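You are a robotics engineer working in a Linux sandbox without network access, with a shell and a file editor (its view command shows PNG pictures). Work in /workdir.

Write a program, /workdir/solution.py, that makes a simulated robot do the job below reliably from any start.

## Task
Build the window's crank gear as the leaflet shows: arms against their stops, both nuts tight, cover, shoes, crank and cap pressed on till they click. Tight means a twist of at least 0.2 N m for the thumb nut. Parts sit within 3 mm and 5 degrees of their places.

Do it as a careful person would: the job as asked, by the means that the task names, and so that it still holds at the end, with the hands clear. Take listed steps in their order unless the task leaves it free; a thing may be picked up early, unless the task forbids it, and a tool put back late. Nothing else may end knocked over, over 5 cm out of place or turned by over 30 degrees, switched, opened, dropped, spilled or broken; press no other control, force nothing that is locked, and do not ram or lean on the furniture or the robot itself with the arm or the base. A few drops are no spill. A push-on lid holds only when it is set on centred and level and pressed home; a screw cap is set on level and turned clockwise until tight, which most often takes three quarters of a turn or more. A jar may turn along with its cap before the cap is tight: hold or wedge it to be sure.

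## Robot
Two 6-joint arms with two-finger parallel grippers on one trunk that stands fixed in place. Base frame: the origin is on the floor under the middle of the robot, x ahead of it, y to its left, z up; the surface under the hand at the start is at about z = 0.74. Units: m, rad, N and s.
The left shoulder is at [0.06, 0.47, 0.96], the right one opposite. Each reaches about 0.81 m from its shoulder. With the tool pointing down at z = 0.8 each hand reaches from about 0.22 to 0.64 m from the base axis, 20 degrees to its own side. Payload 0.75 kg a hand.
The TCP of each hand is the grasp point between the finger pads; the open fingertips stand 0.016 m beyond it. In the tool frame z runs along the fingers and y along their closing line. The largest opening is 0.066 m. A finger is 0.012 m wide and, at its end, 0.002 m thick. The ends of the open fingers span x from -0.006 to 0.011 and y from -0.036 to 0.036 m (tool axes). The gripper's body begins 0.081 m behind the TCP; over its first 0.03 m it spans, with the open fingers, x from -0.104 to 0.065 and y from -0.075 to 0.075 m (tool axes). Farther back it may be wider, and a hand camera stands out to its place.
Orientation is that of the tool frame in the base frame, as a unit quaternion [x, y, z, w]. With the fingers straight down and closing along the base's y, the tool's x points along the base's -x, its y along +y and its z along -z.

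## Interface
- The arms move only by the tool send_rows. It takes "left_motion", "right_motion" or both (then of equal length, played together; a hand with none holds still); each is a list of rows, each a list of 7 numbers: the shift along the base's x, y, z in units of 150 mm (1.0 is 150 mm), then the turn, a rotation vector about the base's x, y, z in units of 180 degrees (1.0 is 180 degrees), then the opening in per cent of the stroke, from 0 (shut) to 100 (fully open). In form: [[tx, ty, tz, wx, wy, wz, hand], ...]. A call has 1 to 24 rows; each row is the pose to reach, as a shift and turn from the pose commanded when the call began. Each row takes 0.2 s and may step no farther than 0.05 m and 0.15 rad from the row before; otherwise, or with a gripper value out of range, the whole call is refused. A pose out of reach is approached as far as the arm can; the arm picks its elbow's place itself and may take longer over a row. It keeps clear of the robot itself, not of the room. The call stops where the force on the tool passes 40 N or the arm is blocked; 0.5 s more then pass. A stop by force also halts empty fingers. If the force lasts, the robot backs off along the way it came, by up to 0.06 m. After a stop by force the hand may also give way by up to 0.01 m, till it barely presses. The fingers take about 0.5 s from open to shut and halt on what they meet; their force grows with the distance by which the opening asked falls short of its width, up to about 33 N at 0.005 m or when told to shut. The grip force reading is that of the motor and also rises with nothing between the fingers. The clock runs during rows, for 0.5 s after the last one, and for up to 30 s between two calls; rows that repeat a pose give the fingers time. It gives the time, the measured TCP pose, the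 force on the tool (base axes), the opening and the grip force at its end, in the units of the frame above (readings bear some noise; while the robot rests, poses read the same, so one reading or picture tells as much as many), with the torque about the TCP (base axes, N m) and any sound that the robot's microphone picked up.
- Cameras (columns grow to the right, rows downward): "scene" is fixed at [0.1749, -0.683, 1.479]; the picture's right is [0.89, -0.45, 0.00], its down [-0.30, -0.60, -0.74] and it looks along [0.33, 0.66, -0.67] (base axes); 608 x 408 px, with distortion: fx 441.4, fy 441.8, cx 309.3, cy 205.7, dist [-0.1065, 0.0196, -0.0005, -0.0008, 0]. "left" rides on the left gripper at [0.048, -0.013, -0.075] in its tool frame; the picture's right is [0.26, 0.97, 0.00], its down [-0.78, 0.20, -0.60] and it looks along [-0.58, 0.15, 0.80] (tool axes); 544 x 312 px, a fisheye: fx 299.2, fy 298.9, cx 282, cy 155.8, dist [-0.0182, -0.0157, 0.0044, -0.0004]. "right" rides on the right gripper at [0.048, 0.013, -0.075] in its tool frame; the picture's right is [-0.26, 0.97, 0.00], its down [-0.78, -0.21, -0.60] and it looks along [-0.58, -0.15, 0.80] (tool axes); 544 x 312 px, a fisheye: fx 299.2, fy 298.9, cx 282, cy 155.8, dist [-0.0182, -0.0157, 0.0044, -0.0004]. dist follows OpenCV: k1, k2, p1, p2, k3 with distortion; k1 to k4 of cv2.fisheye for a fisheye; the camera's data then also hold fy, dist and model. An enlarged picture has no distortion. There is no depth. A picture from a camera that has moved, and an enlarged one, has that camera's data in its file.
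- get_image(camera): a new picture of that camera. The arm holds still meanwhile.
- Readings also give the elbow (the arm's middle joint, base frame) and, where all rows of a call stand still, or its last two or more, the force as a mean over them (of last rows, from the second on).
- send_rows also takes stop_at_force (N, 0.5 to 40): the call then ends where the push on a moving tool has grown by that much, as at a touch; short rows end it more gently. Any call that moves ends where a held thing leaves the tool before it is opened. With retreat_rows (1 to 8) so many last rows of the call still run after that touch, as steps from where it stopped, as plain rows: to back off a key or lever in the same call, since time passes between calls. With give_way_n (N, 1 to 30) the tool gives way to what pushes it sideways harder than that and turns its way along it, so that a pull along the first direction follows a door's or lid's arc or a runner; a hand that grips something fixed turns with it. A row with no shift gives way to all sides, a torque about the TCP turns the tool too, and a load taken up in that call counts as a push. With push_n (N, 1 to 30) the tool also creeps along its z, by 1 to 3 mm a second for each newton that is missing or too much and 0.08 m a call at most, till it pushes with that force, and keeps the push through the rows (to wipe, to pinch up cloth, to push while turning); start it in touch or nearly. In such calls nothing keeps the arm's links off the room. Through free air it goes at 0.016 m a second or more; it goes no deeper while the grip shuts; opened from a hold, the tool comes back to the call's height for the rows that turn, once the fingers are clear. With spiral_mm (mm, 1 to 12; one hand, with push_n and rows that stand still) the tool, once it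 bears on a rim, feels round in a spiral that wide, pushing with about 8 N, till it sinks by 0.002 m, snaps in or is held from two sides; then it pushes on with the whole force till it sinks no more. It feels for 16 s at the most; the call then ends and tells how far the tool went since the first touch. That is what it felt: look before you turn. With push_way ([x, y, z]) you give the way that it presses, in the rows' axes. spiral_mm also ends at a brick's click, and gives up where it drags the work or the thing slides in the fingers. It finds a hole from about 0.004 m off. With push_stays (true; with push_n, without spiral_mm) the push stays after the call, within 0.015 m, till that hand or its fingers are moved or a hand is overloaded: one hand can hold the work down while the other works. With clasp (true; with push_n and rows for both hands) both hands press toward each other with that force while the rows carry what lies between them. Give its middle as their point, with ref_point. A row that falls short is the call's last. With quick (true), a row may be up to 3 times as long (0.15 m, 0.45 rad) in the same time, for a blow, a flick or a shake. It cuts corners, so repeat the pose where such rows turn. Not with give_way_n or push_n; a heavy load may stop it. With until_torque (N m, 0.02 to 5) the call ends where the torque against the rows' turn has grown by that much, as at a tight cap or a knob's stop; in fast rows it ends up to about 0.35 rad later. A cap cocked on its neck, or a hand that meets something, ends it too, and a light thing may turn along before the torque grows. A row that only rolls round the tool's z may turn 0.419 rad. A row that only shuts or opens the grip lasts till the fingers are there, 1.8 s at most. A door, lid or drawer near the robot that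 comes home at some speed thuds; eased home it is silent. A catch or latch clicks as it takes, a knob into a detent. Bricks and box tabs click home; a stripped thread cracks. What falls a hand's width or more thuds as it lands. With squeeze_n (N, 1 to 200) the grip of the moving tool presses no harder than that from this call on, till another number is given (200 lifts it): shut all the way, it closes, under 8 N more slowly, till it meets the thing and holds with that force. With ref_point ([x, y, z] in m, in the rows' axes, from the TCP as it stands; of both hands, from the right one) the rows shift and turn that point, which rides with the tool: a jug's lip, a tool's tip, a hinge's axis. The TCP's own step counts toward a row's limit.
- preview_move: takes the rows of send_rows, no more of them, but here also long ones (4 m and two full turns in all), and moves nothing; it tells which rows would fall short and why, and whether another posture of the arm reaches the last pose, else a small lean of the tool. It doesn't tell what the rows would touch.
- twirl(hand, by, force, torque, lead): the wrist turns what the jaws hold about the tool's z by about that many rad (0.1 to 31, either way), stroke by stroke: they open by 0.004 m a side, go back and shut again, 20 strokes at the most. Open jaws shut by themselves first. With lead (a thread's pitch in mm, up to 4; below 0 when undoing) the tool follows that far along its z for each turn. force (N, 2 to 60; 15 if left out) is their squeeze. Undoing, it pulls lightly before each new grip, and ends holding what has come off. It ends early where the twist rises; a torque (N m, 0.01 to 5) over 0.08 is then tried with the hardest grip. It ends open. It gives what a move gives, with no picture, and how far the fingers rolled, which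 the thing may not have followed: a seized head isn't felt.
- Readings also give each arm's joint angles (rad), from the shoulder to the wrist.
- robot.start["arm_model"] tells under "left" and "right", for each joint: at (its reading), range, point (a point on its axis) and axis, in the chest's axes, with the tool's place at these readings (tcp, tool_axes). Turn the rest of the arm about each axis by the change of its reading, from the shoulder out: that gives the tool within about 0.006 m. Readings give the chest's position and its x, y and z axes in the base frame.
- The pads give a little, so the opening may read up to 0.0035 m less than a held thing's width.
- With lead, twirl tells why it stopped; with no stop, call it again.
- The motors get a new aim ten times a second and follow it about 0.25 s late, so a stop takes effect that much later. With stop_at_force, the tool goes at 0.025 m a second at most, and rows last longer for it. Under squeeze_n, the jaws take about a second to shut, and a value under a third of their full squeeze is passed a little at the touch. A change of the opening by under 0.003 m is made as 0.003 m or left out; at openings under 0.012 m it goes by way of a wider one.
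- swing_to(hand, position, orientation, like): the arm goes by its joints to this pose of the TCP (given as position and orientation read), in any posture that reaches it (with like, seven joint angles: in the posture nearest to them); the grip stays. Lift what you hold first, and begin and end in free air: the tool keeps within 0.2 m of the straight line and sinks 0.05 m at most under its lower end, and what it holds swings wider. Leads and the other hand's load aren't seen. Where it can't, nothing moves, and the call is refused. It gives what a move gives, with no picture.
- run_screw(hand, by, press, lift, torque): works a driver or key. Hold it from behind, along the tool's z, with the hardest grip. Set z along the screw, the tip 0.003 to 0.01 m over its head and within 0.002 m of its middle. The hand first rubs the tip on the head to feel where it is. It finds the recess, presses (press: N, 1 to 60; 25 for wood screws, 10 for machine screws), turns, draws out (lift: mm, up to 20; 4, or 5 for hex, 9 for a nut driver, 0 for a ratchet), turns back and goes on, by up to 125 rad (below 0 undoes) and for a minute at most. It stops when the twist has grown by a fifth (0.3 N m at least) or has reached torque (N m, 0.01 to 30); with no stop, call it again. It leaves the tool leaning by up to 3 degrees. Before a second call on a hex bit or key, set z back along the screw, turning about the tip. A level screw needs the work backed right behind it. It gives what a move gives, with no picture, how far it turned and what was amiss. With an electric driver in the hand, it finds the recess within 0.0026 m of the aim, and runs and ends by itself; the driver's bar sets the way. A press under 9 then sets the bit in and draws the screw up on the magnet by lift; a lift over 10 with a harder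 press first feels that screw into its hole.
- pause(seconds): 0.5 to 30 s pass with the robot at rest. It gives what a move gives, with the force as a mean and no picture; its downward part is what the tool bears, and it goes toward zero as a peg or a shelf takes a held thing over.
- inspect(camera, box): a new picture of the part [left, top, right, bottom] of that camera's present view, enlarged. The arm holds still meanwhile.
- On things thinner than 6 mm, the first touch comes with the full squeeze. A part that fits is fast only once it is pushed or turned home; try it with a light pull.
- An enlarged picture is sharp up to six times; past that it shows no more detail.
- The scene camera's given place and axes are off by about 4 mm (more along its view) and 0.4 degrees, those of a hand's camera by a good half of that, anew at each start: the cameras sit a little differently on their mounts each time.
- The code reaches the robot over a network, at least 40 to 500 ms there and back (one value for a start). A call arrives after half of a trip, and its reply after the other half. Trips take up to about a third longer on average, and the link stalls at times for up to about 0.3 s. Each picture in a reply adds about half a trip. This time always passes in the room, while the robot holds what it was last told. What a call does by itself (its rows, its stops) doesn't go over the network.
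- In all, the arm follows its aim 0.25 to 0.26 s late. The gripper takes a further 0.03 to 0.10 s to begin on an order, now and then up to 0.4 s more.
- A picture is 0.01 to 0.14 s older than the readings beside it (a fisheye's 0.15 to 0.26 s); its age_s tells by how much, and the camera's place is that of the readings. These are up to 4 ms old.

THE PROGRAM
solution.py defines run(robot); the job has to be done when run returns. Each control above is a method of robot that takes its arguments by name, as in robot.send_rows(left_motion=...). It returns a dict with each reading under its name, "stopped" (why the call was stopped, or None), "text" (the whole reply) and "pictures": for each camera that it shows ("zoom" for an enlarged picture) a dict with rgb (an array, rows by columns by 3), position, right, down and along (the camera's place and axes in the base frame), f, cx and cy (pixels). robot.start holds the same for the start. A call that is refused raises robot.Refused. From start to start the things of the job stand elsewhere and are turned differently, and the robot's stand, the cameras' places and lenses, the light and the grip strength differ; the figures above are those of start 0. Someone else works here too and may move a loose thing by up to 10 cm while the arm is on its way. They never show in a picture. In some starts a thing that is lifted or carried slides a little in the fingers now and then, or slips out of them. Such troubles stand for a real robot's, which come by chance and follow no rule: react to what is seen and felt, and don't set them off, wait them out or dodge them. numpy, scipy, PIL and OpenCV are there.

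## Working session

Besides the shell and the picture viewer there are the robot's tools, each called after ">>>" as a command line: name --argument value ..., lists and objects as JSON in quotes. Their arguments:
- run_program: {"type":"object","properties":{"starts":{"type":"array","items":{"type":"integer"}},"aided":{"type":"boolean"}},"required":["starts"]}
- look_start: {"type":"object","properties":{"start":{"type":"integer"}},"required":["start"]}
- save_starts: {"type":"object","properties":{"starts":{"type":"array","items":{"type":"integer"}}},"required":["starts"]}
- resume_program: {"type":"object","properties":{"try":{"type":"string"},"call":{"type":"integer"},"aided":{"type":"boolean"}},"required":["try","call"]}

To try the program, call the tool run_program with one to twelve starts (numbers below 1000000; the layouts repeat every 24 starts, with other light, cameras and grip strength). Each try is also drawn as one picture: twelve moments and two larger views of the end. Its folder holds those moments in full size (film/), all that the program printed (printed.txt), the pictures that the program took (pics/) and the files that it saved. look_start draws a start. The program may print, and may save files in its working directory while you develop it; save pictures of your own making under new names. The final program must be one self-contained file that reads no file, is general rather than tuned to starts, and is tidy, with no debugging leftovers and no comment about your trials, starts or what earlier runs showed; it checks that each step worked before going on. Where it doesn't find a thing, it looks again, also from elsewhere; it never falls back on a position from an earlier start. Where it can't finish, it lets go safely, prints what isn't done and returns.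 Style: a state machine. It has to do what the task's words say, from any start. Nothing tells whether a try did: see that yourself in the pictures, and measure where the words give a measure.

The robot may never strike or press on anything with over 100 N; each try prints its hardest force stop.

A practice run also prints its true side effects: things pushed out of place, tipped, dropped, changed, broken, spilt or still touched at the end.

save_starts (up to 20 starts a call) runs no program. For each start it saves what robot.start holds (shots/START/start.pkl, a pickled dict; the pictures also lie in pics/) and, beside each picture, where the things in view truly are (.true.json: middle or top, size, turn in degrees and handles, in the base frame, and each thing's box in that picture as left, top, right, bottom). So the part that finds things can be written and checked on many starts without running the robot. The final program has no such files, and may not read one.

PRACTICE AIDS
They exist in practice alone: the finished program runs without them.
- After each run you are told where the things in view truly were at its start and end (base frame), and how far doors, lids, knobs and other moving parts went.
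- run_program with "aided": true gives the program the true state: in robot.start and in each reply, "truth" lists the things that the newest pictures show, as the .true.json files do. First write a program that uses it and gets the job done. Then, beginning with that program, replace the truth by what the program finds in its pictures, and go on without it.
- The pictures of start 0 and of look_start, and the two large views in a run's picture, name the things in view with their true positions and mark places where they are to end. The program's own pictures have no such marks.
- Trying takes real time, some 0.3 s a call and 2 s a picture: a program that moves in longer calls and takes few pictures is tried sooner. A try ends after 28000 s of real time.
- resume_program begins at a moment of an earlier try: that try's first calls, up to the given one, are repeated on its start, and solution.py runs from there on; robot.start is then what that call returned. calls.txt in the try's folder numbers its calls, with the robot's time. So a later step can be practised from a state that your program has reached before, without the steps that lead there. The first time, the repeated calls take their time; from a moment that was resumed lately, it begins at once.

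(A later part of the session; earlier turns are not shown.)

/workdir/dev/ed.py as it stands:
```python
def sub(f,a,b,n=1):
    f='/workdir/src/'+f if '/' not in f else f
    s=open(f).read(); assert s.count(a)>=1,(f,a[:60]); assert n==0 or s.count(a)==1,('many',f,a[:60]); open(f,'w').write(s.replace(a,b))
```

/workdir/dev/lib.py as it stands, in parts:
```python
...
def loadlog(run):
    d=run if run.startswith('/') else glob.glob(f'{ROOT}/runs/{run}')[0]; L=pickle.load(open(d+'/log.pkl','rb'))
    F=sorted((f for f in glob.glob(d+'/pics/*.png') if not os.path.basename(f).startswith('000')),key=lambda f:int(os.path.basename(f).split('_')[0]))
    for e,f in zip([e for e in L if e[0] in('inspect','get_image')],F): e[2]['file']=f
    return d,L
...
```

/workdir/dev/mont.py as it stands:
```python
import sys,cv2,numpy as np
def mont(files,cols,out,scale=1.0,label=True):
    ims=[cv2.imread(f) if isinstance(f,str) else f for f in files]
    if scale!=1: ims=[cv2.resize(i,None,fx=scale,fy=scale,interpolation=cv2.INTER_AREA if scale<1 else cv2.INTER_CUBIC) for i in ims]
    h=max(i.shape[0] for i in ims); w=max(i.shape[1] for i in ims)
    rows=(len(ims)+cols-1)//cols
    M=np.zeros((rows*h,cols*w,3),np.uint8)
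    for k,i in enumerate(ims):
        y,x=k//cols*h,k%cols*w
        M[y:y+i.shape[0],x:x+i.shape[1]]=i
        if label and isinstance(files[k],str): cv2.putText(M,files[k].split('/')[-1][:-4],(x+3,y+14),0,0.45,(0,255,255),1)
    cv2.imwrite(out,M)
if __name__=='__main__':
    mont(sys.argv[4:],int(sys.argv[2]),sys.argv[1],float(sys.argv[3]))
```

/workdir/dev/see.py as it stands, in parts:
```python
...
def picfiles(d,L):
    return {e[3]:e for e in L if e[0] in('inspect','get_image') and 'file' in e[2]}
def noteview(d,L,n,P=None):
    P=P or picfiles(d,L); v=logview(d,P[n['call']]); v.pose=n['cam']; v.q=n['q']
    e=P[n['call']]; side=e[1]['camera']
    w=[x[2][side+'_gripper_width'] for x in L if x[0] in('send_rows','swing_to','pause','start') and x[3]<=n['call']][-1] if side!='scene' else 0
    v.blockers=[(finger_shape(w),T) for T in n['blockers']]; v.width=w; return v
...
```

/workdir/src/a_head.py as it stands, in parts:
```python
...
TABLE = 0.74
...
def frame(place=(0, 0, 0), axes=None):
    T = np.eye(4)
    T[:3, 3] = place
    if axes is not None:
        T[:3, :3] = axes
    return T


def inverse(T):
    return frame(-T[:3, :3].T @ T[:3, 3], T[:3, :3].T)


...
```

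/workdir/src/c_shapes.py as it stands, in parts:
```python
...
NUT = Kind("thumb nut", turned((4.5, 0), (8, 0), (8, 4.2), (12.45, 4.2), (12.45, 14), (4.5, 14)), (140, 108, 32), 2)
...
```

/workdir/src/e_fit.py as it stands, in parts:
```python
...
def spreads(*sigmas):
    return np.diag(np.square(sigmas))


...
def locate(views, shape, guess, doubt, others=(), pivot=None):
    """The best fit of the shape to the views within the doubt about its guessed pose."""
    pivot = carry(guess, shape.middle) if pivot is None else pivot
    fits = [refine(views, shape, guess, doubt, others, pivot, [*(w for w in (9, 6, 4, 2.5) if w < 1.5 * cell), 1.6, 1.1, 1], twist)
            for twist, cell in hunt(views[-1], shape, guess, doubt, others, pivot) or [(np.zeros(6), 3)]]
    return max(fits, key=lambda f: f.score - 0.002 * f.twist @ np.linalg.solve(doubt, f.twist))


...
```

>>> run_program --starts '[0,2,8]'

```text
start 0: the program ran to its end; ended at 2188 s after 1152 calls; force stops 0; side effects: op collar is still touched; picture: runs/019_start0/film.png
truly, at the start (base frame, m): pivot bushing middle [0.626, 0.18, 0.749], turned 168.0 degrees; toothed window arm middle [0.328, -0.254, 0.746], turned -95.0 degrees; spacer ring middle [0.632, -0.302, 0.744], turned -59.0 degrees; pivot bushing middle [0.451, -0.109, 0.749], turned 104.0 degrees; toothed window arm middle [0.455, -0.262, 0.746], turned -77.0 degrees; spacer ring middle [0.406, -0.116, 0.744], turned -100.0 degrees; bronze foot bearing middle [0.423, 0.126, 0.746], turned 40.0 degrees; pinion spindle middle [0.632, 0.024, 0.776], turned -155.0 degrees; gear top plate middle [0.316, 0.164, 0.748], turned -114.0 degrees; spindle collar middle [0.417, 0.205, 0.747], turned -23.0 degrees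; track shoe middle [0.644, -0.164, 0.746], turned -63.0 degrees; thumb nut middle [0.434, 0.022, 0.747], turned 13.0 degrees; track shoe middle [0.704, -0.32, 0.746], turned 6.0 degrees; thumb nut middle [0.475, -0.021, 0.747], turned 173.0 degrees; gear cover middle [0.323, -0.061, 0.752], turned -86.0 degrees; spare window crank middle [0.471, 0.209, 0.755], turned -103.0 degrees
truly, at the end (base frame, m): toothed window arm middle [0.553, 0.031, 0.77], turned 91.0 degrees; toothed window arm middle [0.553, -0.11, 0.77], turned -91.0 degrees; pinion spindle middle [0.516, -0.017, 0.79], turned 163.0 degrees; gear top plate middle [0.53, -0.038, 0.789], turned -90.0 degrees; spindle collar middle [0.516, -0.017, 0.788], turned 35.0 degrees; track shoe middle [0.644, -0.164, 0.746], turned -63.0 degrees; thumb nut middle [0.515, -0.105, 0.795], turned 141.0 degrees; track shoe middle [0.704, -0.32, 0.746], turned 6.0 degrees; thumb nut middle [0.515, 0.027, 0.795], turned -105.0 degrees; gear cover middle [0.323, -0.061, 0.752], turned -86.0 degrees; spare window crank middle [0.471, 0.209, 0.755], turned -103.0 degrees; leaflet middle [0.778, -0.047, 0.873], turned -90.0 degrees; bottle vent middle [0.525, 0.329, 0.789], turned -90.0 degrees; vent drying stand middle [0.525, 0.329, 0.777], turned 0.0 degrees; bottle vent middle [0.583, 0.329, 0.789], turned -90.0 degrees; basket divider middle [0.52, -0.38, 0.787], turned 0.0 degrees
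the collar does not go in
f.plan), goal), **options)
           ~~~~~~~~~~~^^^^^^^^^^^^^^^^^^^^^^^^^^^^^^^^^^^^^^^^^^^^^^^^^^
  File "solution.py", line 791, in follow
    if not self.send(paced(aims, stride), opening, **options):
                     ~~~~~^^^^^^^^^^^^^^
  File "solution.py", line 873, in paced
    cost = np.max([norm(steps[:, :3]) / stride, norm(steps[:, 3:]) / min(0.13, 12 * stride),
                        ~~~~~^^^^^^^
IndexError: too many indices for array: array is 1-dimensional, but 2 were indexed

start 2: the program ran to its end; ended at 2206 s after 1168 calls; force stops 0; side effects: none; picture: runs/019_start2/film.png
truly, at the start (base frame, m): pivot bushing middle [0.516, 0.252, 0.749], turned -15.0 degrees; toothed window arm middle [0.324, -0.281, 0.746], turned -93.0 degrees; spacer ring middle [0.699, -0.353, 0.744], turned -105.0 degrees; pivot bushing middle [0.418, -0.046, 0.749], turned 79.0 degrees; toothed window arm middle [0.414, -0.211, 0.746], turned -81.0 degrees; spacer ring middle [0.55, -0.291, 0.744], turned -8.0 degrees; bronze foot bearing middle [0.27, -0.07, 0.746], turned 52.0 degrees; pinion spindle middle [0.57, 0.15, 0.776], turned 177.0 degrees; gear top plate middle [0.321, 0.179, 0.748], turned -96.0 degrees; spindle collar middle [0.488, 0.164, 0.747], turned 6.0 degrees; track shoe middle [0.606, -0.207, 0.746], turned 58.0 degrees; thumb nut middle [0.423, 0.002, 0.747], turned -122.0 degrees; track shoe middle [0.702, -0.274, 0.746], turned 49.0 degrees; thumb nut middle [0.428, -0.093, 0.747], turned -40.0 degrees; gear cover middle [0.328, -0.049, 0.752], turned -90.0 degrees; spare window crank middle [0.431, 0.232, 0.75], turned -89.0 degrees
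truly, at the end (base frame, m): toothed window arm middle [0.553, 0.032, 0.77], turned 90.0 degrees; toothed window arm middle [0.554, -0.109, 0.77], turned -89.0 degrees; spacer ring middle [0.553, -0.063, 0.776], turned 30.0 degrees; bronze foot bearing middle [0.516, -0.018, 0.758], turned 0.0 degrees; pinion spindle middle [0.517, -0.018, 0.79], turned 162.0 degrees; gear top plate middle [0.531, -0.039, 0.789], turned -90.0 degrees; spindle collar middle [0.517, -0.018, 0.788], turned -40.0 degrees; track shoe middle [0.554, -0.173, 0.774], turned 119.0 degrees; thumb nut middle [0.515, 0.027, 0.795], turned 143.0 degrees; track shoe middle [0.433, 0.046, 0.746], turned 101.0 degrees; thumb nut middle [0.515, -0.105, 0.795], turned 98.0 degrees; gear cover middle [0.328, -0.049, 0.752], turned -90.0 degrees; spare window crank middle [0.431, 0.232, 0.75], turned -89.0 degrees; crank cap middle [0.404, 0.139, 0.746], turned -166.0 degrees; spindle block middle [0.57, 0.216, 0.749], turned -90.0 degrees; bottle vent middle [0.467, 0.329, 0.789], turned -90.0 degrees
the bushing is not under the hand
the left arm was stopped on its way
f.plan), goal), **options)
           ~~~~~~~~~~~^^^^^^^^^^^^^^^^^^^^^^^^^^^^^^^^^^^^^^^^^^^^^^^^^^
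  File "solution.py", line 791, in follow
    if not self.send(paced(aims, stride), opening, **options):
                     ~~~~~^^^^^^^^^^^^^^
  File "solution.py", line 873, in paced
    cost = np.max([norm(steps[:, :3]) / stride, norm(steps[:, 3:]) / min(0.13, 12 * stride),
                        ~~~~~^^^^^^^
IndexError: too many indices for array: array is 1-dimensional, but 2 were indexed

start 8: the program ran to its end; ended at 524 s after 330 calls; force stops 0; side effects: op spacer1 is still touched; picture: runs/019_start8/film.png
truly, at the start (base frame, m): pivot bushing middle [0.402, 0.17, 0.749], turned -51.0 degrees; toothed window arm middle [0.308, -0.14, 0.746], turned -95.0 degrees; spacer ring middle [0.604, -0.132, 0.744], turned -104.0 degrees; pivot bushing middle [0.614, 0.131, 0.749], turned -130.0 degrees; toothed window arm middle [0.408, -0.12, 0.746], turned -93.0 degrees; spacer ring middle [0.476, -0.129, 0.744], turned -36.0 degrees; bronze foot bearing middle [0.535, -0.141, 0.746], turned 79.0 degrees; pinion spindle middle [0.511, 0.292, 0.776], turned -69.0 degrees; gear top plate middle [0.312, 0.279, 0.748], turned -95.0 degrees; spindle collar middle [0.403, 0.043, 0.747], turned 64.0 degrees; track shoe middle [0.656, -0.234, 0.746], turned -22.0 degrees; thumb nut middle [0.464, 0.068, 0.747], turned -168.0 degrees; track shoe middle [0.504, -0.2, 0.746], turned -138.0 degrees; thumb nut middle [0.425, -0.013, 0.747], turned 13.0 degrees; gear cover middle [0.305, 0.054, 0.752], turned -95.0 degrees; spare window crank middle [0.426, 0.261, 0.75], turned 79.0 degrees
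truly, at the end (base frame, m): pivot bushing middle [0.553, 0.086, 0.771], turned -41.0 degrees; toothed window arm middle [0.553, 0.133, 0.77], turned 91.0 degrees; spacer ring middle [0.554, 0.037, 0.776], turned -111.0 degrees; pivot bushing middle [0.553, 0.037, 0.771], turned -132.0 degrees; toothed window arm middle [0.553, -0.009, 0.77], turned -90.0 degrees; spacer ring middle [0.553, 0.086, 0.777], turned -104.0 degrees; bronze foot bearing middle [0.516, 0.081, 0.758], turned -179.0 degrees; pinion spindle middle [0.511, 0.292, 0.776], turned -69.0 degrees; gear top plate middle [0.312, 0.279, 0.748], turned -95.0 degrees; spindle collar middle [0.403, 0.043, 0.747], turned 64.0 degrees; track shoe middle [0.656, -0.234, 0.746], turned -22.0 degrees; thumb nut middle [0.464, 0.068, 0.747], turned -168.0 degrees; track shoe middle [0.504, -0.2, 0.746], turned -138.0 degrees; thumb nut middle [0.425, -0.013, 0.747], turned 13.0 degrees; gear cover middle [0.305, 0.054, 0.752], turned -95.0 degrees; spare window crank middle [0.426, 0.261, 0.75], turned 79.0 degrees
f.plan), goal), **options)
           ~~~~~~~~~~~^^^^^^^^^^^^^^^^^^^^^^^^^^^^^^^^^^^^^^^^^^^^^^^^^^
  File "solution.py", line 791, in follow
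    if not self.send(paced(aims, stride), opening, **options):
                     ~~~~~^^^^^^^^^^^^^^
  File "solution.py", line 873, in paced
    cost = np.max([norm(steps[:, :3]) / stride, norm(steps[:, 3:]) / min(0.13, 12 * stride),
                        ~~~~~^^^^^^^
IndexError: too many indices for array: array is 1-dimensional, but 2 were indexed
```

```bash
cd /workdir; python dev/brief.py '019*' | cut -c1-330
```

```text
## 019_start0
 <18 survey n=17>
28 72s bearing r1.3 L40 .pv5.7  chk0.75[0.1 -3.0 11.0 -0.0]
58 116s bushing r1.2 L24 .pv-0.5  chk0.60[-0.5 -3.3 15.0 -0.0]
105 199s bushing l2.8 L30 ..pv-0.3  chk0.56[0.3 6.8 -0.3 0.0]
148 273s hed arm r1.4 L24 .pv-0.2  chk0.63[-0.8 3.1 -18.5 -13.8]
183 330s hed arm r0.8l2.9 L0. . SLID[0.1 -0.5 -3.5 18.8 19.0 -1.7]v-1.0 
212 385s hed arm l2.9 L35 .pv1.0  chk0.54[0.3 12.5 -20.6 18.7]
250 454s er ring r1.3 L24 .pv-0.1  chk0.72[1.2 -6.0 9.6 -0.0]
284 513s er ring l1.9 L40 .pv0.3  chk0.68[0.6 -4.9 5.8 -0.0]
316 560s spindle l2.6 L45 .pv1.3  chk0.66[2.4 17.6 11.0 -0.1]
348 614s p plate r0.8 L30 .. SLID[-0.2 -0.3 -2.0 -46.7 16.5 -7.5]pv-0.2  chk0.73[-0.2 -1.5 25.1 4.7]
390 685s umb nut r0.4 L17 ...pv8.6  SLID[-0.1 -0.4 3.0 -6.4 13.7 -0.0] SLID[0.1 -1.6 -3.4 -4.8 -19.2 0.0] SLID[-0.1 1.8 2.2 -3.0 -10.7 -0.0] SLID[-0.0 -0.5 -1.5 3.0 16.3 0.0] SLID[-0.1 1.1 2.0 13.3 8.6 -0.0] chk0.80[1.9 -14.5 -10.6 0.0]
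709 1336s umb nut l1.5 L30 .pv7.6  SLID[0.1 0.1 1.3 5.7 11.5 0.0] SLID[1.3 0.3 4.3 -8.9 -13.0 -0.0] SLID[-0.1 -0.0 -4.1 13.0 10.5 -0.0] SLID[-1.5 -0.4 -2.0 0.4 14.2 0.0] SLID[3.4 1.1 6.1 -12.9 -54.1 0.0] SLID[-2.2 -0.6 -2.5 -1.0 52.6 0.0] SLID[0.1 0.0 -1.4 7.6 -1.2 -0.0] SLID[-0.4 -0.2 -1.4 -9.3 -2.7 0.0] chk0.73[1.7 1.7 17.4 -0
1015 1970s collar l1.8 L30 .pppppppppp <1097 SETBACK the collar does not go in> <1116 survey n=17>
1119 2137s collar l1.2 L40 .p <1152 EXC t=Traceback (most recent call last):>v0.6 
## 019_start2
 <15 survey n=17>
23 66s bearing r0.9 L24 .pv5.2  chk0.74[1.2 -5.1 12.0 -0.0]
53 110s bushing r1.2 L24  <55 SETBACK the bushing is not under the hand> <69 survey n=17>
72 134s bushing r1.3 L24 .pv20.6 pv5.7 pv-0.5  chk0.71[0.4 13.4 -7.7 -0.0]
136 247s bushing l3.0 L40 ...pv-0.1  chk0.55[0.8 2.0 -0.7 -0.0]
184 331s hed arm r1.4 L24 .pv0.3  chk0.62[-0.4 6.5 4.1 -22.2]
219 389s hed arm r0.6l3.8 L0. .v-0.8 
248 444s hed arm l3.9 L40 .pv-0.0  chk0.51[0.5 -6.3 3.1 3.0]
285 511s er ring r1.3 L24 .pv-0.4  chk0.72[1.1 -3.2 10.2 -0.0]
316 558s er ring r9.7 L35 ..pv0.2  chk0.75[0.7 -0.5 7.1 -0.0]
354 626s spindle l0.6 L35 ..pv-0.7  chk0.65[0.4 15.2 5.5 -3.9]
392 689s p plate r1.2 L35 .pv-0.2  chk0.74[0.1 -0.3 29.8 2.9]
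429 750s umb nut r0.3 L10 ..pv7.6  SLID[-0.1 0.0 2.5 -17.0 -5.5 -0.0] SLID[0.5 -3.7 -3.2 -7.7 -0.0 -0.0] SLID[-0.4 2.9 1.7 -5.1 -2.8 -0.0] SLID[-0.0 1.0 1.0 17.1 -14.3 0.0] SLID[0.1 -2.0 -2.3 -13.3 19.7 -0.0] SLID[-0.0 1.5 2.8 3.1 -23.5 -0.0] SLID[-0.1 -1.4 -2.0 1.2 20.8 0.0] SLID[0.1 -0.7 -1.3 -2.3 10.5 -0.0] chk0.79[1.4 -23.7 
743 1390s umb nut l0.5 L24 .pv7.6  SLID[0.0 0.1 2.5 0.4 21.7 -0.0] SLID[0.5 0.2 3.6 3.8 4.1 0.0] SLID[-0.6 -0.3 -1.8 -3.3 4.1 0.0] SLID[0.3 0.0 -1.6 3.1 -0.2 -0.0] SLID[-0.6 -0.2 -3.3 -4.4 -2.9 0.0] SLID[1.0 0.5 3.2 1.3 5.9 0.0] SLID[-1.2 -0.4 -2.1 6.7 7.4 -0.0] SLID[1.3 0.4 1.1 -1.3 -3.5 -0.0] SLID[0.3 0.1 2.6 -3.7 3.8 0.0] SLI
1035 1997s collar l1.3 L30 . <1048 event stopped in row 5 (left hand): the held thing left the tool; the comman> <1049 SETBACK the left arm was stopped on its way> <1066 survey n=17>
1069 2044s collar r0.7 L24 .pv-0.4  chk0.84[0.9 12.6 12.5 0.0]
1111 2109s shoe r0.4 L17 .pv6.4  <1137 event ['heard: snap']> chk0.66[2.2 4.4 9.2 -0.0]
1146 2168s shoe r9.2l0.8 L35 . SLID[-0.6 -0.6 -1.2 -9.7 2.9 0.0] <1168 EXC t=Traceback (most recent call last):>v0.3 
## 019_start8
 <20 survey n=17>
31 67s bearing r2.7 L45 ..pv4.4  chk0.72[-0.0 2.9 4.7 0.0]
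76 144s bushing l1.4 L30 .pv1.0  chk0.71[0.5 -0.3 -0.9 0.0]
111 190s bushing l1.4 L17 .pv-0.5  chk0.63[1.0 -21.3 -1.3 0.0]
149 247s hed arm r5.8 L35 .pv-0.5  chk0.56[-0.3 -3.9 -13.6 -22.1]
183 297s hed arm r0.3l0.6 L0. .v-0.8 
211 347s hed arm l0.5 L24 .pv0.7  chk0.70[-0.4 -10.0 6.1 18.0]
249 408s er ring r2.9 L40 .pv-0.5  chk0.69[0.5 -1.3 6.5 -0.0]
281 450s er ring r5.2 L50 ...ppp <330 EXC t=Traceback (most recent call last):>v0.4 
```

```bash
cd /workdir && grep -E " (range|turn) " runs/019_start0/notes.txt | cut -c1-200 | awk 'NR<40 || NR%6==0' | head -90
```

```text
424 737s range lo=-1.05 hi=1.05
426 742s turn total=0.20 off=[0.0 -0.8 9.0] twist=71.6m tq=[100.0 -10.0 110.0] lag=[-0.6 5.0 -2.5 5.4 -1.9 4.2]
427 744s turn total=0.40 off=[-0.2 -0.5 8.9] twist=0.15 tq=[160.0 -130.0 80.0] lag=[1.4 5.1 -2.7 -3.6 -0.8 11.7]
428 746s turn total=0.60 off=[-0.4 -0.2 8.6] twist=0.10 tq=[-90.0 90.0 110.0] lag=[1.4 2.6 2.0 -6.1 -5.5 7.1]
429 748s turn total=0.80 off=[-0.6 -0.2 8.6] twist=0.21 tq=[10.0 -40.0 120.0] lag=[1.8 6.3 -5.5 -6.8 2.6 17.7]
430 750s turn total=1.00 off=[-0.4 -0.3 8.6] twist=0.11 tq=[200.0 -210.0 160.0] lag=[0.5 3.6 -0.8 -2.0 -2.5 8.1]
431 752s turn total=1.05 off=[-0.3 -0.3 8.5] twist=0.13 tq=[90.0 -150.0 120.0] lag=[1.2 3.5 -0.7 -3.5 -2.2 10.3]
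441 772s turn total=1.25 off=[-0.1 -0.6 7.5] twist=76.3m tq=[-100.0 140.0 130.0] lag=[-0.0 3.0 -4.0 2.1 2.7 0.7]
442 774s turn total=1.45 off=[0.1 -0.7 7.3] twist=93.4m tq=[100.0 90.0 100.0] lag=[0.9 3.4 -6.0 -0.2 5.2 2.5]
443 776s turn total=1.65 off=[0.1 -0.7 7.2] twist=59.2m tq=[30.0 140.0 110.0] lag=[-0.0 -0.4 1.8 3.8 -3.1 -1.0]
444 779s turn total=1.85 off=[-0.1 -0.5 7.2] twist=0.13 tq=[-130.0 120.0 120.0] lag=[2.1 2.3 -4.4 -5.3 3.8 6.4]
445 781s turn total=2.05 off=[-0.2 -0.6 7.2] twist=47.4m tq=[280.0 0.0 110.0] lag=[1.0 2.6 -4.9 -1.2 4.0 -2.2]
446 783s turn total=2.25 off=[-0.3 -0.5 7.1] twist=59.7m tq=[210.0 -20.0 130.0] lag=[1.8 -1.5 4.1 -4.9 -7.2 -0.9]
447 786s turn total=2.45 off=[-0.1 -0.5 6.7] twist=0.10 tq=[-60.0 100.0 70.0] lag=[2.3 -0.6 0.7 -5.9 -1.1 3.5]
448 788s turn total=2.65 off=[-0.2 -0.4 6.8] twist=56.5m tq=[260.0 -70.0 140.0] lag=[1.6 0.4 -1.1 -3.6 0.4 -1.2]
449 790s turn total=2.85 off=[-0.4 -0.2 7.0] twist=81.9m tq=[10.0 0.0 130.0] lag=[1.8 3.0 -5.4 -5.0 5.0 1.3]
450 792s turn total=3.05 off=[-0.4 -0.2 7.0] twist=0.10 tq=[50.0 -70.0 130.0] lag=[1.9 4.2 -7.7 -5.0 7.4 3.4]
451 794s turn total=3.14 off=[-0.6 -0.4 6.6] twist=0.11 tq=[-110.0 80.0 80.0] lag=[2.6 6.3 -12.9 -6.2 11.7 4.4]
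461 814s turn total=3.34 off=[-0.0 -0.9 7.8] twist=0.16 tq=[20.0 -40.0 140.0] lag=[1.8 -7.9 14.9 -0.3 -16.1 10.6]
462 816s turn total=3.54 off=[-0.1 -0.9 7.7] twist=72.8m tq=[-110.0 180.0 120.0] lag=[1.0 -2.6 4.0 0.5 -4.2 1.4]
463 818s turn total=3.74 off=[-0.5 -0.9 7.4] twist=61.1m tq=[10.0 300.0 100.0] lag=[0.9 2.6 -8.4 -1.3 9.4 0.3]
464 821s turn total=3.94 off=[-0.6 -0.8 7.3] twist=0.15 tq=[60.0 -120.0 80.0] lag=[2.3 -0.7 -1.5 -5.8 0.7 9.0]
465 823s turn total=4.14 off=[-0.5 -0.9 7.6] twist=0.15 tq=[120.0 -130.0 100.0] lag=[2.9 -0.9 0.2 -6.1 -1.2 8.9]
466 825s turn total=4.34 off=[-0.6 -0.8 7.5] twist=93.8m tq=[20.0 30.0 90.0] lag=[2.8 -5.0 9.3 -6.8 -12.4 3.5]
467 827s turn total=4.54 off=[-0.4 -0.3 7.1] twist=51.2m tq=[-90.0 250.0 70.0] lag=[2.5 -4.7 6.6 -6.2 -6.4 -0.7]
468 830s turn total=4.74 off=[-0.4 -0.3 7.1] twist=0.13 tq=[180.0 -140.0 110.0] lag=[3.1 -5.4 8.4 -8.6 -8.6 6.8]
469 832s turn total=4.94 off=[-0.5 -0.3 7.2] twist=0.12 tq=[0.0 100.0 100.0] lag=[3.6 -5.5 9.5 -10.3 -10.1 6.5]
470 834s turn total=5.14 off=[-0.6 -0.2 7.3] twist=25.0m tq=[230.0 -60.0 90.0] lag=[2.3 -0.4 -0.9 -5.2 0.0 -3.3]
471 836s turn total=5.24 off=[-0.5 -0.2 7.4] twist=75.5m tq=[190.0 -70.0 100.0] lag=[2.8 0.1 -1.6 -6.6 1.3 1.7]
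481 856s turn total=5.44 off=[-0.3 -1.1 8.7] twist=85.1m tq=[-60.0 410.0 100.0] lag=[1.8 2.3 -5.3 -3.1 4.1 2.1]
482 859s turn total=5.64 off=[-0.2 -1.0 8.5] twist=0.19 tq=[-130.0 90.0 110.0] lag=[3.3 -1.3 0.6 -7.2 -1.8 12.9]
483 861s turn total=5.84 off=[-0.4 -1.0 8.4] twist=0.17 tq=[-40.0 20.0 130.0] lag=[4.0 -0.3 -1.7 -9.8 0.7 10.7]
484 863s turn total=6.04 off=[-0.5 -0.9 8.2] twist=0.20 tq=[-80.0 160.0 80.0] lag=[3.9 -0.5 -1.7 -10.6 0.9 13.3]
485 865s turn total=6.24 off=[-0.6 -0.8 8.1] twist=0.13 tq=[-170.0 130.0 100.0] lag=[3.6 0.6 -4.1 -9.5 4.5 7.0]
486 868s turn total=6.44 off=[-0.5 -0.8 8.0] twist=0.15 tq=[90.0 -190.0 130.0] lag=[3.9 -1.3 0.3 -10.0 -0.7 8.5]
487 870s turn total=6.64 off=[-0.6 -0.7 8.0] twist=0.17 tq=[220.0 -90.0 90.0] lag=[4.7 -4.4 7.6 -13.4 -9.3 11.1]
488 872s turn total=6.84 off=[-0.5 -0.5 8.0] twist=0.13 tq=[180.0 -150.0 140.0] lag=[3.5 -3.0 4.2 -8.9 -4.7 6.5]
489 874s turn total=7.04 off=[-0.3 -0.3 8.0] twist=34.8m tq=[220.0 90.0 120.0] lag=[3.0 -3.5 5.2 -6.9 -5.1 -2.9]
490 876s turn total=7.24 off=[-0.3 -0.2 8.0] twist=55.8m tq=[210.0 -220.0 160.0] lag=[3.6 -1.4 0.9 -7.7 -0.2 -0.8]
502 901s turn total=7.73 off=[-0.6 -1.8 8.9] twist=51.7m tq=[-10.0 280.0 120.0] lag=[2.5 -0.3 -1.2 -1.7 -2.6 2.5]
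508 914s turn total=8.93 off=[-0.8 -0.5 8.5] twist=92.5m tq=[-10.0 20.0 110.0] lag=[2.8 -5.2 8.4 -8.6 -10.7 6.6]
523 945s turn total=10.02 off=[-1.1 -2.2 8.4] twist=80.1m tq=[80.0 60.0 120.0] lag=[2.1 0.1 -4.6 -0.2 -0.4 -1.2]
529 958s turn total=11.22 off=[-1.7 -0.3 8.1] twist=0.13 tq=[150.0 -140.0 140.0] lag=[0.9 -6.4 8.2 -6.6 -12.3 3.6]
544 989s turn total=12.32 off=[-1.2 -1.6 7.2] twist=0.11 tq=[-120.0 170.0 160.0] lag=[1.4 3.6 -4.8 -3.1 6.0 3.5]
550 1003s turn total=13.52 off=[-1.5 0.1 6.7] twist=74.5m tq=[-100.0 40.0 100.0] lag=[2.5 5.3 -8.9 -1.3 8.5 0.1]
565 1034s turn total=14.61 off=[-0.6 -1.0 5.7] twist=0.11 tq=[-60.0 -20.0 110.0] lag=[2.7 -3.1 2.2 -5.9 -3.8 4.5]
571 1047s turn total=15.71 off=[-0.5 -0.1 5.8] twist=0.12 tq=[170.0 -210.0 120.0] lag=[3.1 -4.4 6.1 -8.9 -4.7 5.7]
586 1078s turn total=16.91 off=[0.3 -0.3 6.1] twist=19.7m tq=[50.0 200.0 90.0] lag=[0.6 -4.0 8.3 1.5 -7.5 -5.4]
601 1109s turn total=18.00 off=[-0.5 -1.9 6.1] twist=0.12 tq=[-50.0 140.0 180.0] lag=[0.2 0.6 4.2 4.9 -9.3 4.0]
607 1122s turn total=19.20 off=[-1.4 -0.6 5.6] twist=0.11 tq=[-50.0 160.0 90.0] lag=[1.5 -3.7 11.4 -5.6 -17.2 3.7]
622 1153s turn total=20.30 off=[-0.4 -1.3 4.9] twist=55.6m tq=[-50.0 80.0 60.0] lag=[1.7 -2.8 2.0 2.3 -5.7 2.5]
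628 1166s turn total=21.50 off=[-0.5 -0.5 4.6] twist=78.8m tq=[270.0 30.0 80.0] lag=[1.7 -7.4 10.9 -7.0 -14.8 4.9]
643 1197s turn total=22.59 off=[-0.1 -0.3 3.3] twist=78.7m tq=[80.0 320.0 90.0] lag=[1.3 -5.7 5.0 -0.7 -4.9 2.5]
649 1211s turn total=23.79 off=[0.3 -0.3 3.0] twist=30.2m tq=[30.0 180.0 100.0] lag=[2.1 -6.6 6.0 -4.7 -4.2 -2.3]
664 1242s turn total=24.89 off=[0.0 -0.2 2.8] twist=0.13 tq=[10.0 70.0 90.0] lag=[2.9 -4.3 5.7 -6.8 -6.8 7.2]
670 1255s turn total=26.09 off=[0.4 -0.7 2.7] twist=99.6m tq=[180.0 -70.0 70.0] lag=[3.9 -4.7 7.1 -9.3 -6.9 4.5]
685 1286s turn total=27.18 off=[-0.6 -0.9 1.6] twist=0.20 tq=[60.0 -120.0 50.0] lag=[3.9 -3.3 1.1 -9.9 -4.7 14.4]
691 1298s turn total=28.27 off=[-0.5 -0.3 1.4] twist=0.10 tq=[-110.0 70.0 80.0] lag=[2.0 -6.2 7.0 -8.5 -7.4 5.3]
739 1385s turn total=1.00 off=[-0.5 -0.6 7.0] twist=45.5m tq=[190.0 190.0 100.0] lag=[1.6 1.7 -0.6 -0.5 -0.0 1.5]
754 1416s turn total=2.05 off=[-0.2 -0.2 7.5] twist=5.4m tq=[210.0 110.0 90.0] lag=[0.2 0.2 2.6 3.9 -3.9 -2.9]
760 1429s turn total=3.14 off=[-0.8 -0.9 7.2] twist=51.1m tq=[-60.0 -40.0 160.0] lag=[2.6 -0.2 1.8 -1.5 -1.8 1.7]
775 1462s turn total=4.34 off=[-0.7 0.3 7.0] twist=19.3m tq=[-30.0 -60.0 70.0] lag=[-0.2 -1.9 6.2 2.6 -11.9 -3.5]
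790 1493s turn total=5.44 off=[0.7 0.0 7.0] twist=8.6m tq=[-10.0 -50.0 170.0] lag=[-0.1 -15.3 17.6 7.6 -11.8 -2.5]
796 1506s turn total=6.64 off=[-0.3 -0.7 7.1] twist=51.2m tq=[-140.0 -190.0 110.0] lag=[0.9 -8.2 2.4 -2.6 -0.5 1.7]
811 1538s turn total=7.73 off=[0.1 0.1 7.1] twist=0.13 tq=[110.0 190.0 210.0] lag=[1.7 1.2 -3.4 -2.3 -0.9 8.9]
817 1551s turn total=8.93 off=[-0.6 -1.0 6.9] twist=0.5m tq=[-30.0 -160.0 130.0] lag=[0.4 -3.8 8.1 -3.2 -12.8 -4.4]
832 1583s turn total=10.02 off=[-1.0 0.2 6.2] twist=-46.6m tq=[90.0 -30.0 80.0] lag=[0.1 0.5 4.1 7.7 -7.6 -5.8]
838 1596s turn total=11.22 off=[-0.8 -0.6 6.0] twist=28.4m tq=[70.0 10.0 130.0] lag=[1.5 -0.8 4.0 0.9 -4.9 1.7]
853 1628s turn total=12.32 off=[0.2 0.1 6.1] twist=0.15 tq=[60.0 -20.0 110.0] lag=[1.5 0.4 4.8 -6.5 -6.6 14.4]
859 1641s turn total=13.52 off=[-0.5 -1.0 6.3] twist=45.4m tq=[40.0 -70.0 120.0] lag=[2.1 0.9 3.3 1.2 -2.7 4.3]
874 1672s turn total=14.61 off=[1.4 -1.3 4.8] twist=50.5m tq=[60.0 50.0 90.0] lag=[0.8 -9.3 0.4 -2.7 -0.2 3.1]
880 1685s turn total=15.71 off=[-1.0 -2.5 5.5] twist=70.2m tq=[70.0 30.0 230.0] lag=[3.1 -4.8 -3.5 -11.5 8.0 5.1]
895 1718s turn total=16.91 off=[-0.0 -0.5 5.4] twist=-24.2m tq=[-10.0 -140.0 80.0] lag=[-0.2 -5.9 9.4 0.0 -15.1 -4.5]
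910 1750s turn total=18.00 off=[-1.3 -0.3 4.8] twist=94.6m tq=[150.0 120.0 200.0] lag=[4.3 -5.9 9.0 3.5 -14.9 5.0]
916 1763s turn total=19.20 off=[-0.7 0.6 4.7] twist=0.14 tq=[-90.0 -100.0 90.0] lag=[1.2 -2.1 4.4 -15.8 -14.3 9.8]
931 1794s turn total=20.30 off=[-0.5 -0.1 4.7] twist=0.11 tq=[140.0 120.0 180.0] lag=[2.3 1.4 0.6 0.9 -7.7 5.9]
937 1808s turn total=21.50 off=[-0.6 -0.8 4.8] twist=64.5m tq=[-90.0 0.0 130.0] lag=[0.6 -1.6 8.2 -5.9 -13.2 1.7]
952 1839s turn total=22.59 off=[0.4 -0.7 4.2] twist=-23.5m tq=[180.0 10.0 130.0] lag=[-0.4 1.5 -1.5 4.6 1.9 -4.5]
958 1853s turn total=23.79 off=[-0.5 -1.7 4.6] twist=10.9m tq=[10.0 -160.0 110.0] lag=[0.9 -1.8 5.7 0.6 -5.5 -1.0]
973 1884s turn total=24.89 off=[0.5 -0.5 3.0] twist=78.5m tq=[210.0 90.0 170.0] lag=[1.9 -5.9 12.2 -0.9 -16.7 2.9]
979 1898s turn total=26.09 off=[-0.9 -1.8 3.6] twist=62.6m tq=[40.0 180.0 110.0] lag=[2.0 0.4 -1.3 0.8 2.6 1.3]
994 1929s turn total=27.18 off=[1.0 -1.6 2.1] twist=99.0m tq=[0.0 -20.0 90.0] lag=[1.3 -5.0 9.1 -3.0 -6.2 5.7]
1000 1942s turn total=28.27 off=[-1.1 -2.9 2.8] twist=0.13 tq=[-80.0 220.0 190.0] lag=[4.7 -0.2 2.2 -3.1 3.2 8.8]
```

```bash
cd /workdir && awk '$1>=1025 && $1<=1066' runs/019_start0/notes.txt | grep -E "guide|peck|study|closed" | cut -c1-150 | head -32; echo; awk '$1>=1128' runs/019_start0/notes.txt | grep -E "guide|peck" | cut -c1-150; echo; awk '$1>=1075 && $1<1146' runs/019_start2/notes.txt | grep -E "guide|peck|press" | cut -c1-170
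```

```text
1025 1986s closed width=[22.0] want=23.7m moved=[0.2 0.7 -0.7 2.8 1.1 1.1]
1027 1988s study score=0.81 twist=[0.4 -0.1 0.0 0.7 0.1 -0.0] lscore=0.82 width=[22.0]
1029 1992s study score=0.76 lscore=0.79 width=[22.3]
1031 1994s study score=0.71 lscore=0.73 width=[22.3]
1031 1994s guide score=0.77 twist=[0.2 -0.1 0.3 30.0 43.4 0.0] count=129 aside=[3.4 -2.3 43.5]
1036 2004s peck spot=[0.0 0.0] was=[1.7 -1.1 3.4] now=[0.9 0.1 1.0] force=[0.8 -1.3 1.7]
1037 2006s peck spot=[0.0 0.0] was=[0.9 0.1 1.0] now=[1.7 0.6 -0.0] force=[-1.1 2.2 2.6]
1038 2006s study score=0.31 lscore=0.37 width=[21.2]
1043 2016s peck spot=[-0.2 0.0] was=[-1.0 0.4 2.2] now=[0.9 0.1 1.9] force=[-1.0 0.2 4.5]
1044 2018s peck spot=[-0.2 0.0] was=[0.9 0.1 1.9] now=[3.1 0.5 2.1] force=[-6.7 7.4 3.4]
1045 2018s study score=0.33 lscore=0.42 width=[21.2]
1050 2028s peck spot=[-0.2 -0.2] was=[-1.6 -0.2 1.6] now=[0.7 0.1 2.0] force=[0.1 -0.3 4.5]
1051 2030s peck spot=[-0.2 -0.2] was=[0.7 0.1 2.0] now=[2.2 0.8 2.1] force=[-8.6 8.8 1.2]
1052 2030s study score=0.34 lscore=0.38 width=[21.2]
1057 2041s peck spot=[0.0 -0.5] was=[0.5 -0.2 2.3] now=[1.6 -0.2 2.1] force=[-2.8 2.5 5.4]
1058 2041s study score=0.33 lscore=0.38 width=[21.2]
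1063 2051s peck spot=[-0.2 -0.5] was=[-0.8 -0.4 2.0] now=[1.4 -0.2 1.8] force=[-2.3 1.6 4.1]
1064 2051s study score=0.30 lscore=0.39 width=[21.2]

1135 2160s guide score=0.77 twist=[0.1 -0.1 0.4 10.0 14.7 0.0] count=131 aside=[1.2 -0.9 43.7]
1140 2169s peck spot=[0.0 0.0] was=[-0.9 -0.9 0.5] now=[-1.3 -0.3 -3.3] force=[-1.0 0.1 2.1]

1085 2065s guide score=0.72 twist=[-0.4 0.2 -0.0 -21.3 4.1 0.0] count=130 aside=[-0.1 1.8 43.3]
1090 2074s peck spot=[0.0 0.0] was=[-1.1 0.1 0.1] now=[0.9 1.5 -0.2] force=[2.5 1.5 2.0]
1091 2076s peck spot=[0.0 0.0] was=[0.9 1.5 -0.2] now=[2.4 0.6 -3.6] force=[-2.6 -4.2 -0.9]
1127 2132s guide score=0.67 twist=[-0.0 -0.2 0.2 -1.5 -1.9 13.3] count=247 aside=[1.1 -0.2 9.3]
1132 2141s peck spot=[0.0 0.0] was=[-0.5 0.1 1.3] now=[0.7 1.2 -2.0] force=[0.7 0.9 3.9]
1133 2143s peck spot=[0.0 0.0] was=[0.7 1.2 -2.0] now=[1.7 0.6 -2.6] force=[-7.0 -3.9 2.7]
1136 2147s press want=8 off=[2.0 1.2 0.3 -20.4 -0.4 12.8] force=[-4.3 -1.5 5.5]
1137 2150s press want=14 off=[2.5 1.8 -1.0 -26.3 -10.8 20.6] force=[3.7 3.3 14.9] text=['heard: snap']
1138 2152s press want=20 off=[2.4 1.6 -1.2 -36.9 -15.8 33.9] force=[-1.4 0.8 19.3]
1139 2154s press want=26 off=[2.4 1.2 -1.7 -50.7 -25.6 45.4] force=[-1.3 0.9 27.0]
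1140 2157s press want=32 off=[2.2 0.8 -1.9 -64.4 -32.1 58.2] force=[-1.4 2.0 29.9]
```

```bash
cd /workdir/dev && cat > a_tmp.py <<'E'
from see import *
for run in ('019_start0','019_start2'):
    d,L=loadlog(run); P=picfiles(d,L); tot=0; out=[]
    J=[e[1] for e in L if e[2]=='state'][-1]['jig'][1]
    for e in L:
        if e[0]!='note': continue
        if e[2]=='=====' and out: print(run,' '.join(out)); out=[]; tot=0
        if e[2]=='turn': tot=e[1]['total']
        if e[2] in('study','check') and e[1]['items'][0][0]=='thumb nut':
            n=e[1]; T=n['items'][0][1]; loc=inverse(J)@T
            if loc[2,3]>.06 or loc[2,3]<.03: continue
            v=noteview(d,L,n,P); g=J@frame([np.sign(loc[0,3])*.066,-.024,.05])
            f=locate([v],NUT.shape,g,spreads(3e-4,3e-4,.003,.005,.005,1e-4))
            out.append(f'{tot:.0f}:{(f.pose[2,3]-TABLE)*1e3-46:.1f}')
E
python a_tmp.py; python see.py 019_start0 1029:guide 1040:study 1135:guide s=3 w=560 h=560 2>&1 | tail -1; grep -E "^10[23][0-9] .*(guide|study)" ../runs/019_start0/notes.txt | cut -c1-30
```

```text
019_start0 0:7.6 1:7.4 3:7.2 5:6.8 7:6.2 9:5.9 12:5.3 14:5.2 16:4.7 18:4.1 20:3.8 22:3.5 24:2.9 26:2.4 28:1.9 28:2.0
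019_start0 0:7.4 1:7.6 3:7.2 5:6.7 7:6.4 9:6.0 12:5.6 14:5.0 16:4.7 18:4.3 20:3.9 22:3.5 24:3.0 26:2.6 28:2.0 28:1.9
019_start2 0:7.8 1:7.1 3:6.5 5:6.4 7:5.8 9:5.4 12:5.0 14:4.7 16:4.2 18:3.9 20:3.6 22:3.1 24:2.6 26:2.2 28:1.8 28:2.0
019_start2 0:7.0 1:7.3 3:7.0 5:6.6 7:6.3 9:5.9 11:5.6 13:5.2 15:4.8 17:4.6 19:4.0 21:3.6 23:3.0 25:2.7 27:2.1 27:1.9
IndexError: list index out of range
1027 1988s study score=0.81 tw
1029 1992s study score=0.76 ls
1031 1994s study score=0.71 ls
1031 1994s guide score=0.77 tw
1038 2006s study score=0.31 ls
```

```bash
cd /workdir/dev && python see.py 019_start0 1031:guide 1031:study 1038:study 1045:study 1135:guide s=3 w=520 h=480 c=3
```

```text
(no output)
```

View /tmp/m.png

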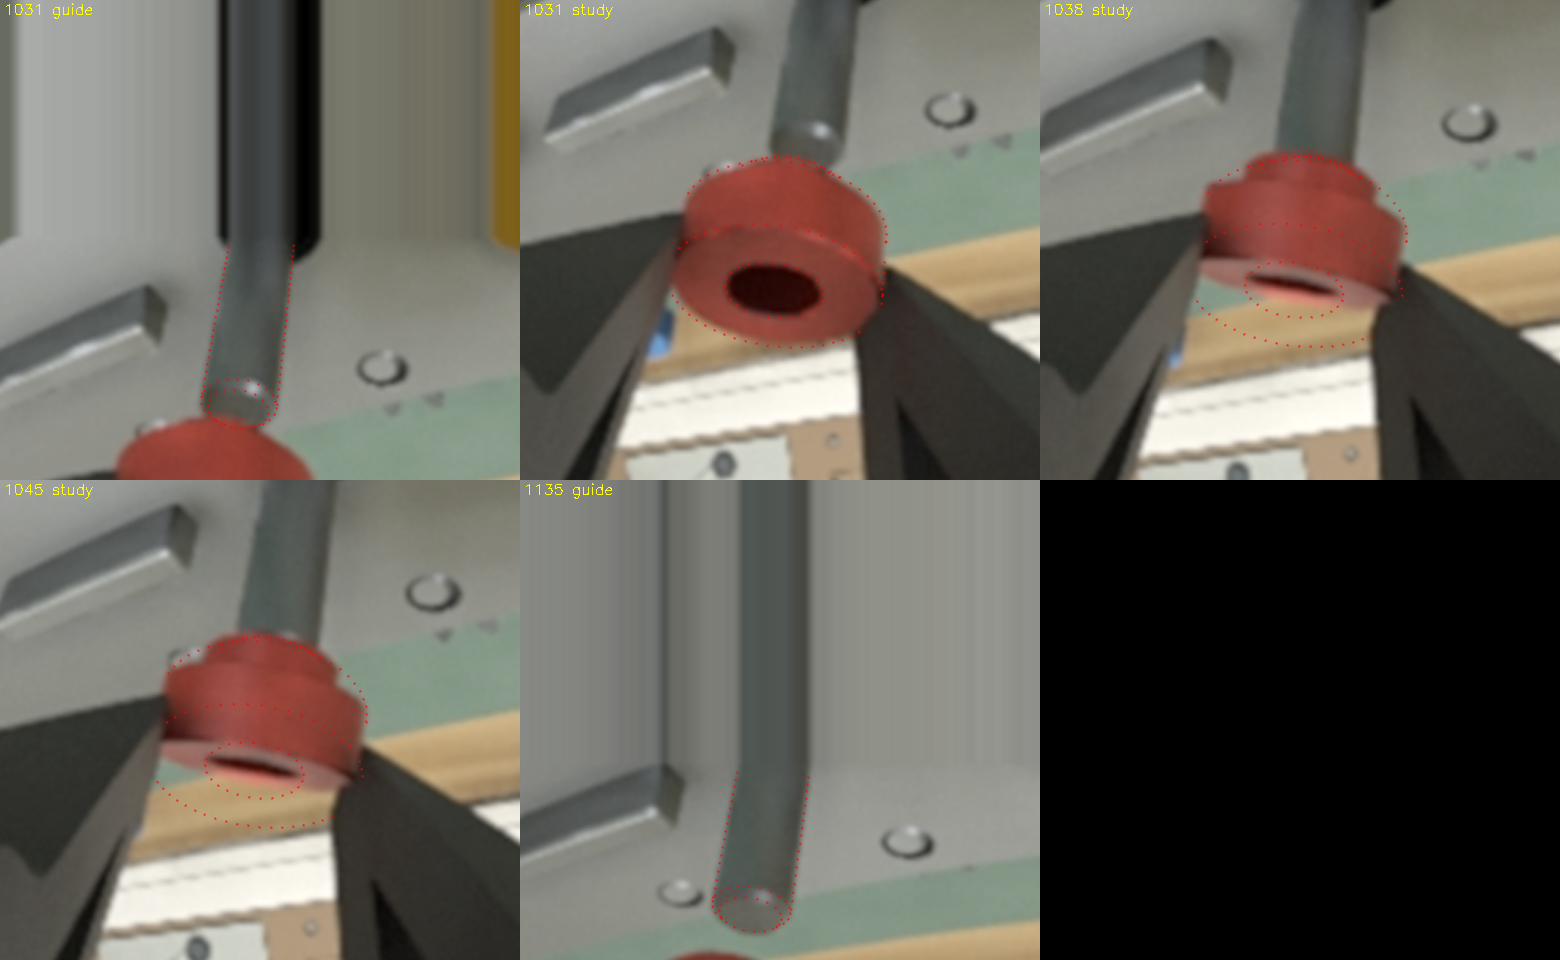

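```bash
cd /workdir && ls runs/019_start2 runs/019_start2/film; python -c "
import cv2
for f in ('film.png',): print(cv2.imread('runs/019_start2/'+f).shape)"
```

```text
runs/019_start2:
calls.txt
film
film.png
log.pkl
notes.txt
pics
printed.txt
solution.py

runs/019_start2/film:
00_0s.png
01_83s.png
02_140s.png
03_221s.png
04_342s.png
05_531s.png
06_815s.png
07_1004s.png
08_1235s.png
09_1522s.png
10_1873s.png
11_2206s.png
(1000, 1280, 3)
```

View /workdir/runs/019_start2/film.png

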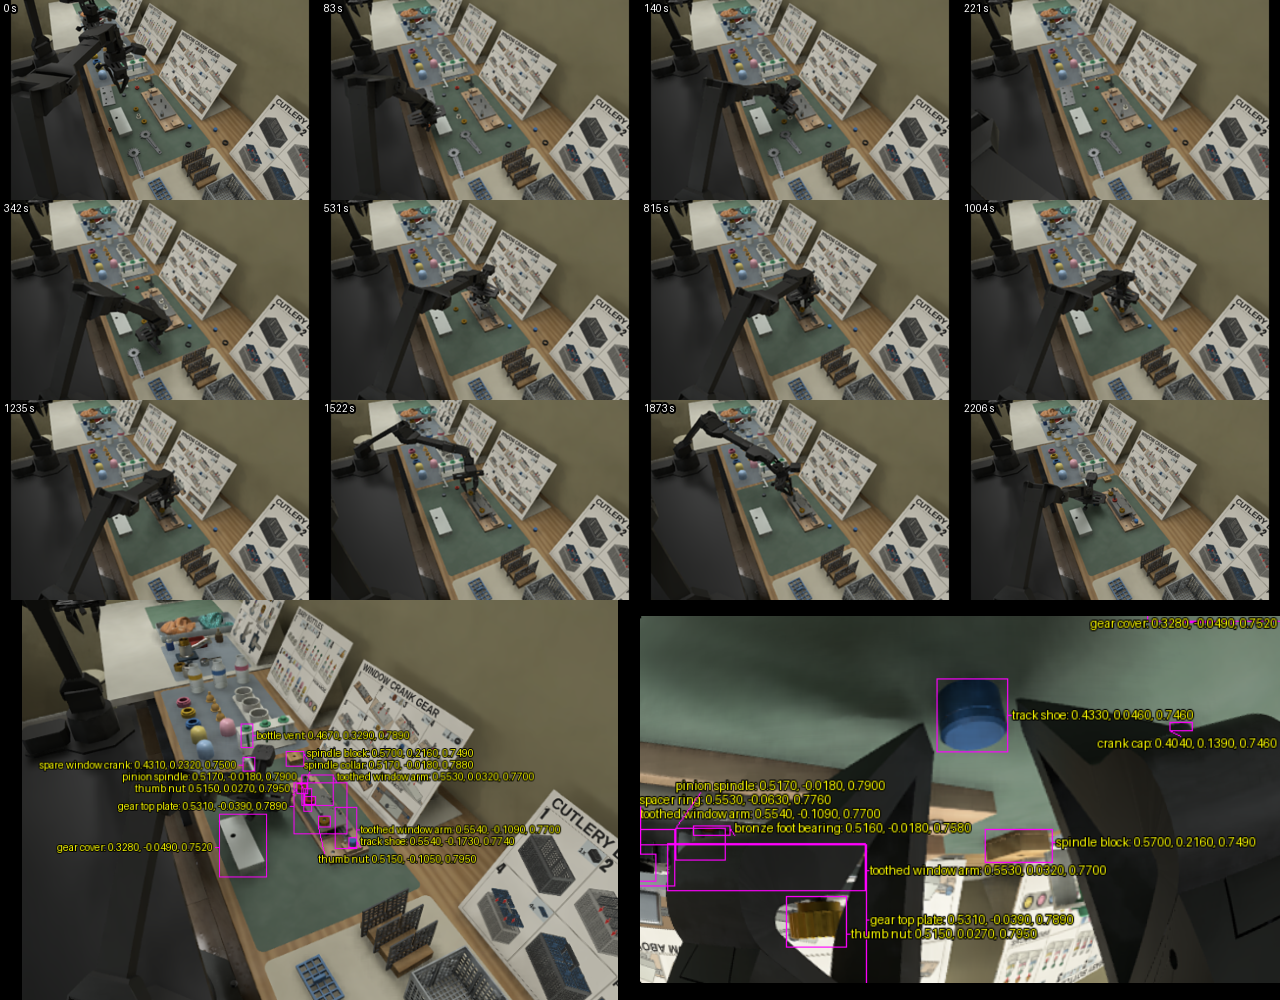

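```bash
cd /workdir/dev && cat > a_tmp.py <<'E'
from lib import *
for run in ('019_start0','019_start2','019_start8'):
    d,L=loadlog(run); r=[e[2] for e in L if e[0]=='send_rows'][-1]; print(run,r['left_joint angles'],r['right_joint angles'])
E
python a_tmp.py; grep -h -B2 -A1 SLID ../runs/019_start{0,2}/notes.txt | grep study | grep -v "width=\[2[2-4]" | cut -c1-170 | head -12
```

```text
019_start0 [0.84, 0.869, 0.0, 1.232, -0.15, 0.3, 0.175] [-1.396, -0.309, 0.0, 1.963, -0.009, 1.295, 0.01]
019_start2 [-1.401, -0.316, 0.0, 1.963, -0.007, 1.299, 0.009] [0.948, 0.892, 0.0, 1.307, -0.063, 0.297, 0.133]
019_start8 [-1.41, -0.316, 0.0, 1.962, 0.0, 1.299, -0.007] [0.855, 1.199, 0.0, 0.703, 0.07, 0.363, -0.168]
195 348s study score=0.73 twist=[-0.0 -0.3 0.0 9.9 -6.5 -3.5] lscore=0.74 width=[7.6]
198 355s study score=0.47 lscore=0.70 SLID=[0.1 -0.5 -3.5 18.8 19.0 -1.7] width=[7.6]
366 646s study score=0.51 twist=[-0.4 -0.7 -1.8 -5.1 -3.0 -8.6] lscore=0.68 SLID=[-0.2 -0.3 -2.0 -46.7 16.5 -7.5] width=[6.5]
1158 2187s study score=0.79 twist=[0.0 -0.1 0.1 5.9 -5.4 -0.0] lscore=0.80 width=[16.7]
1160 2192s study score=0.40 lscore=0.81 SLID=[-0.6 -0.6 -1.2 -9.7 2.9 0.0] width=[16.7]
```

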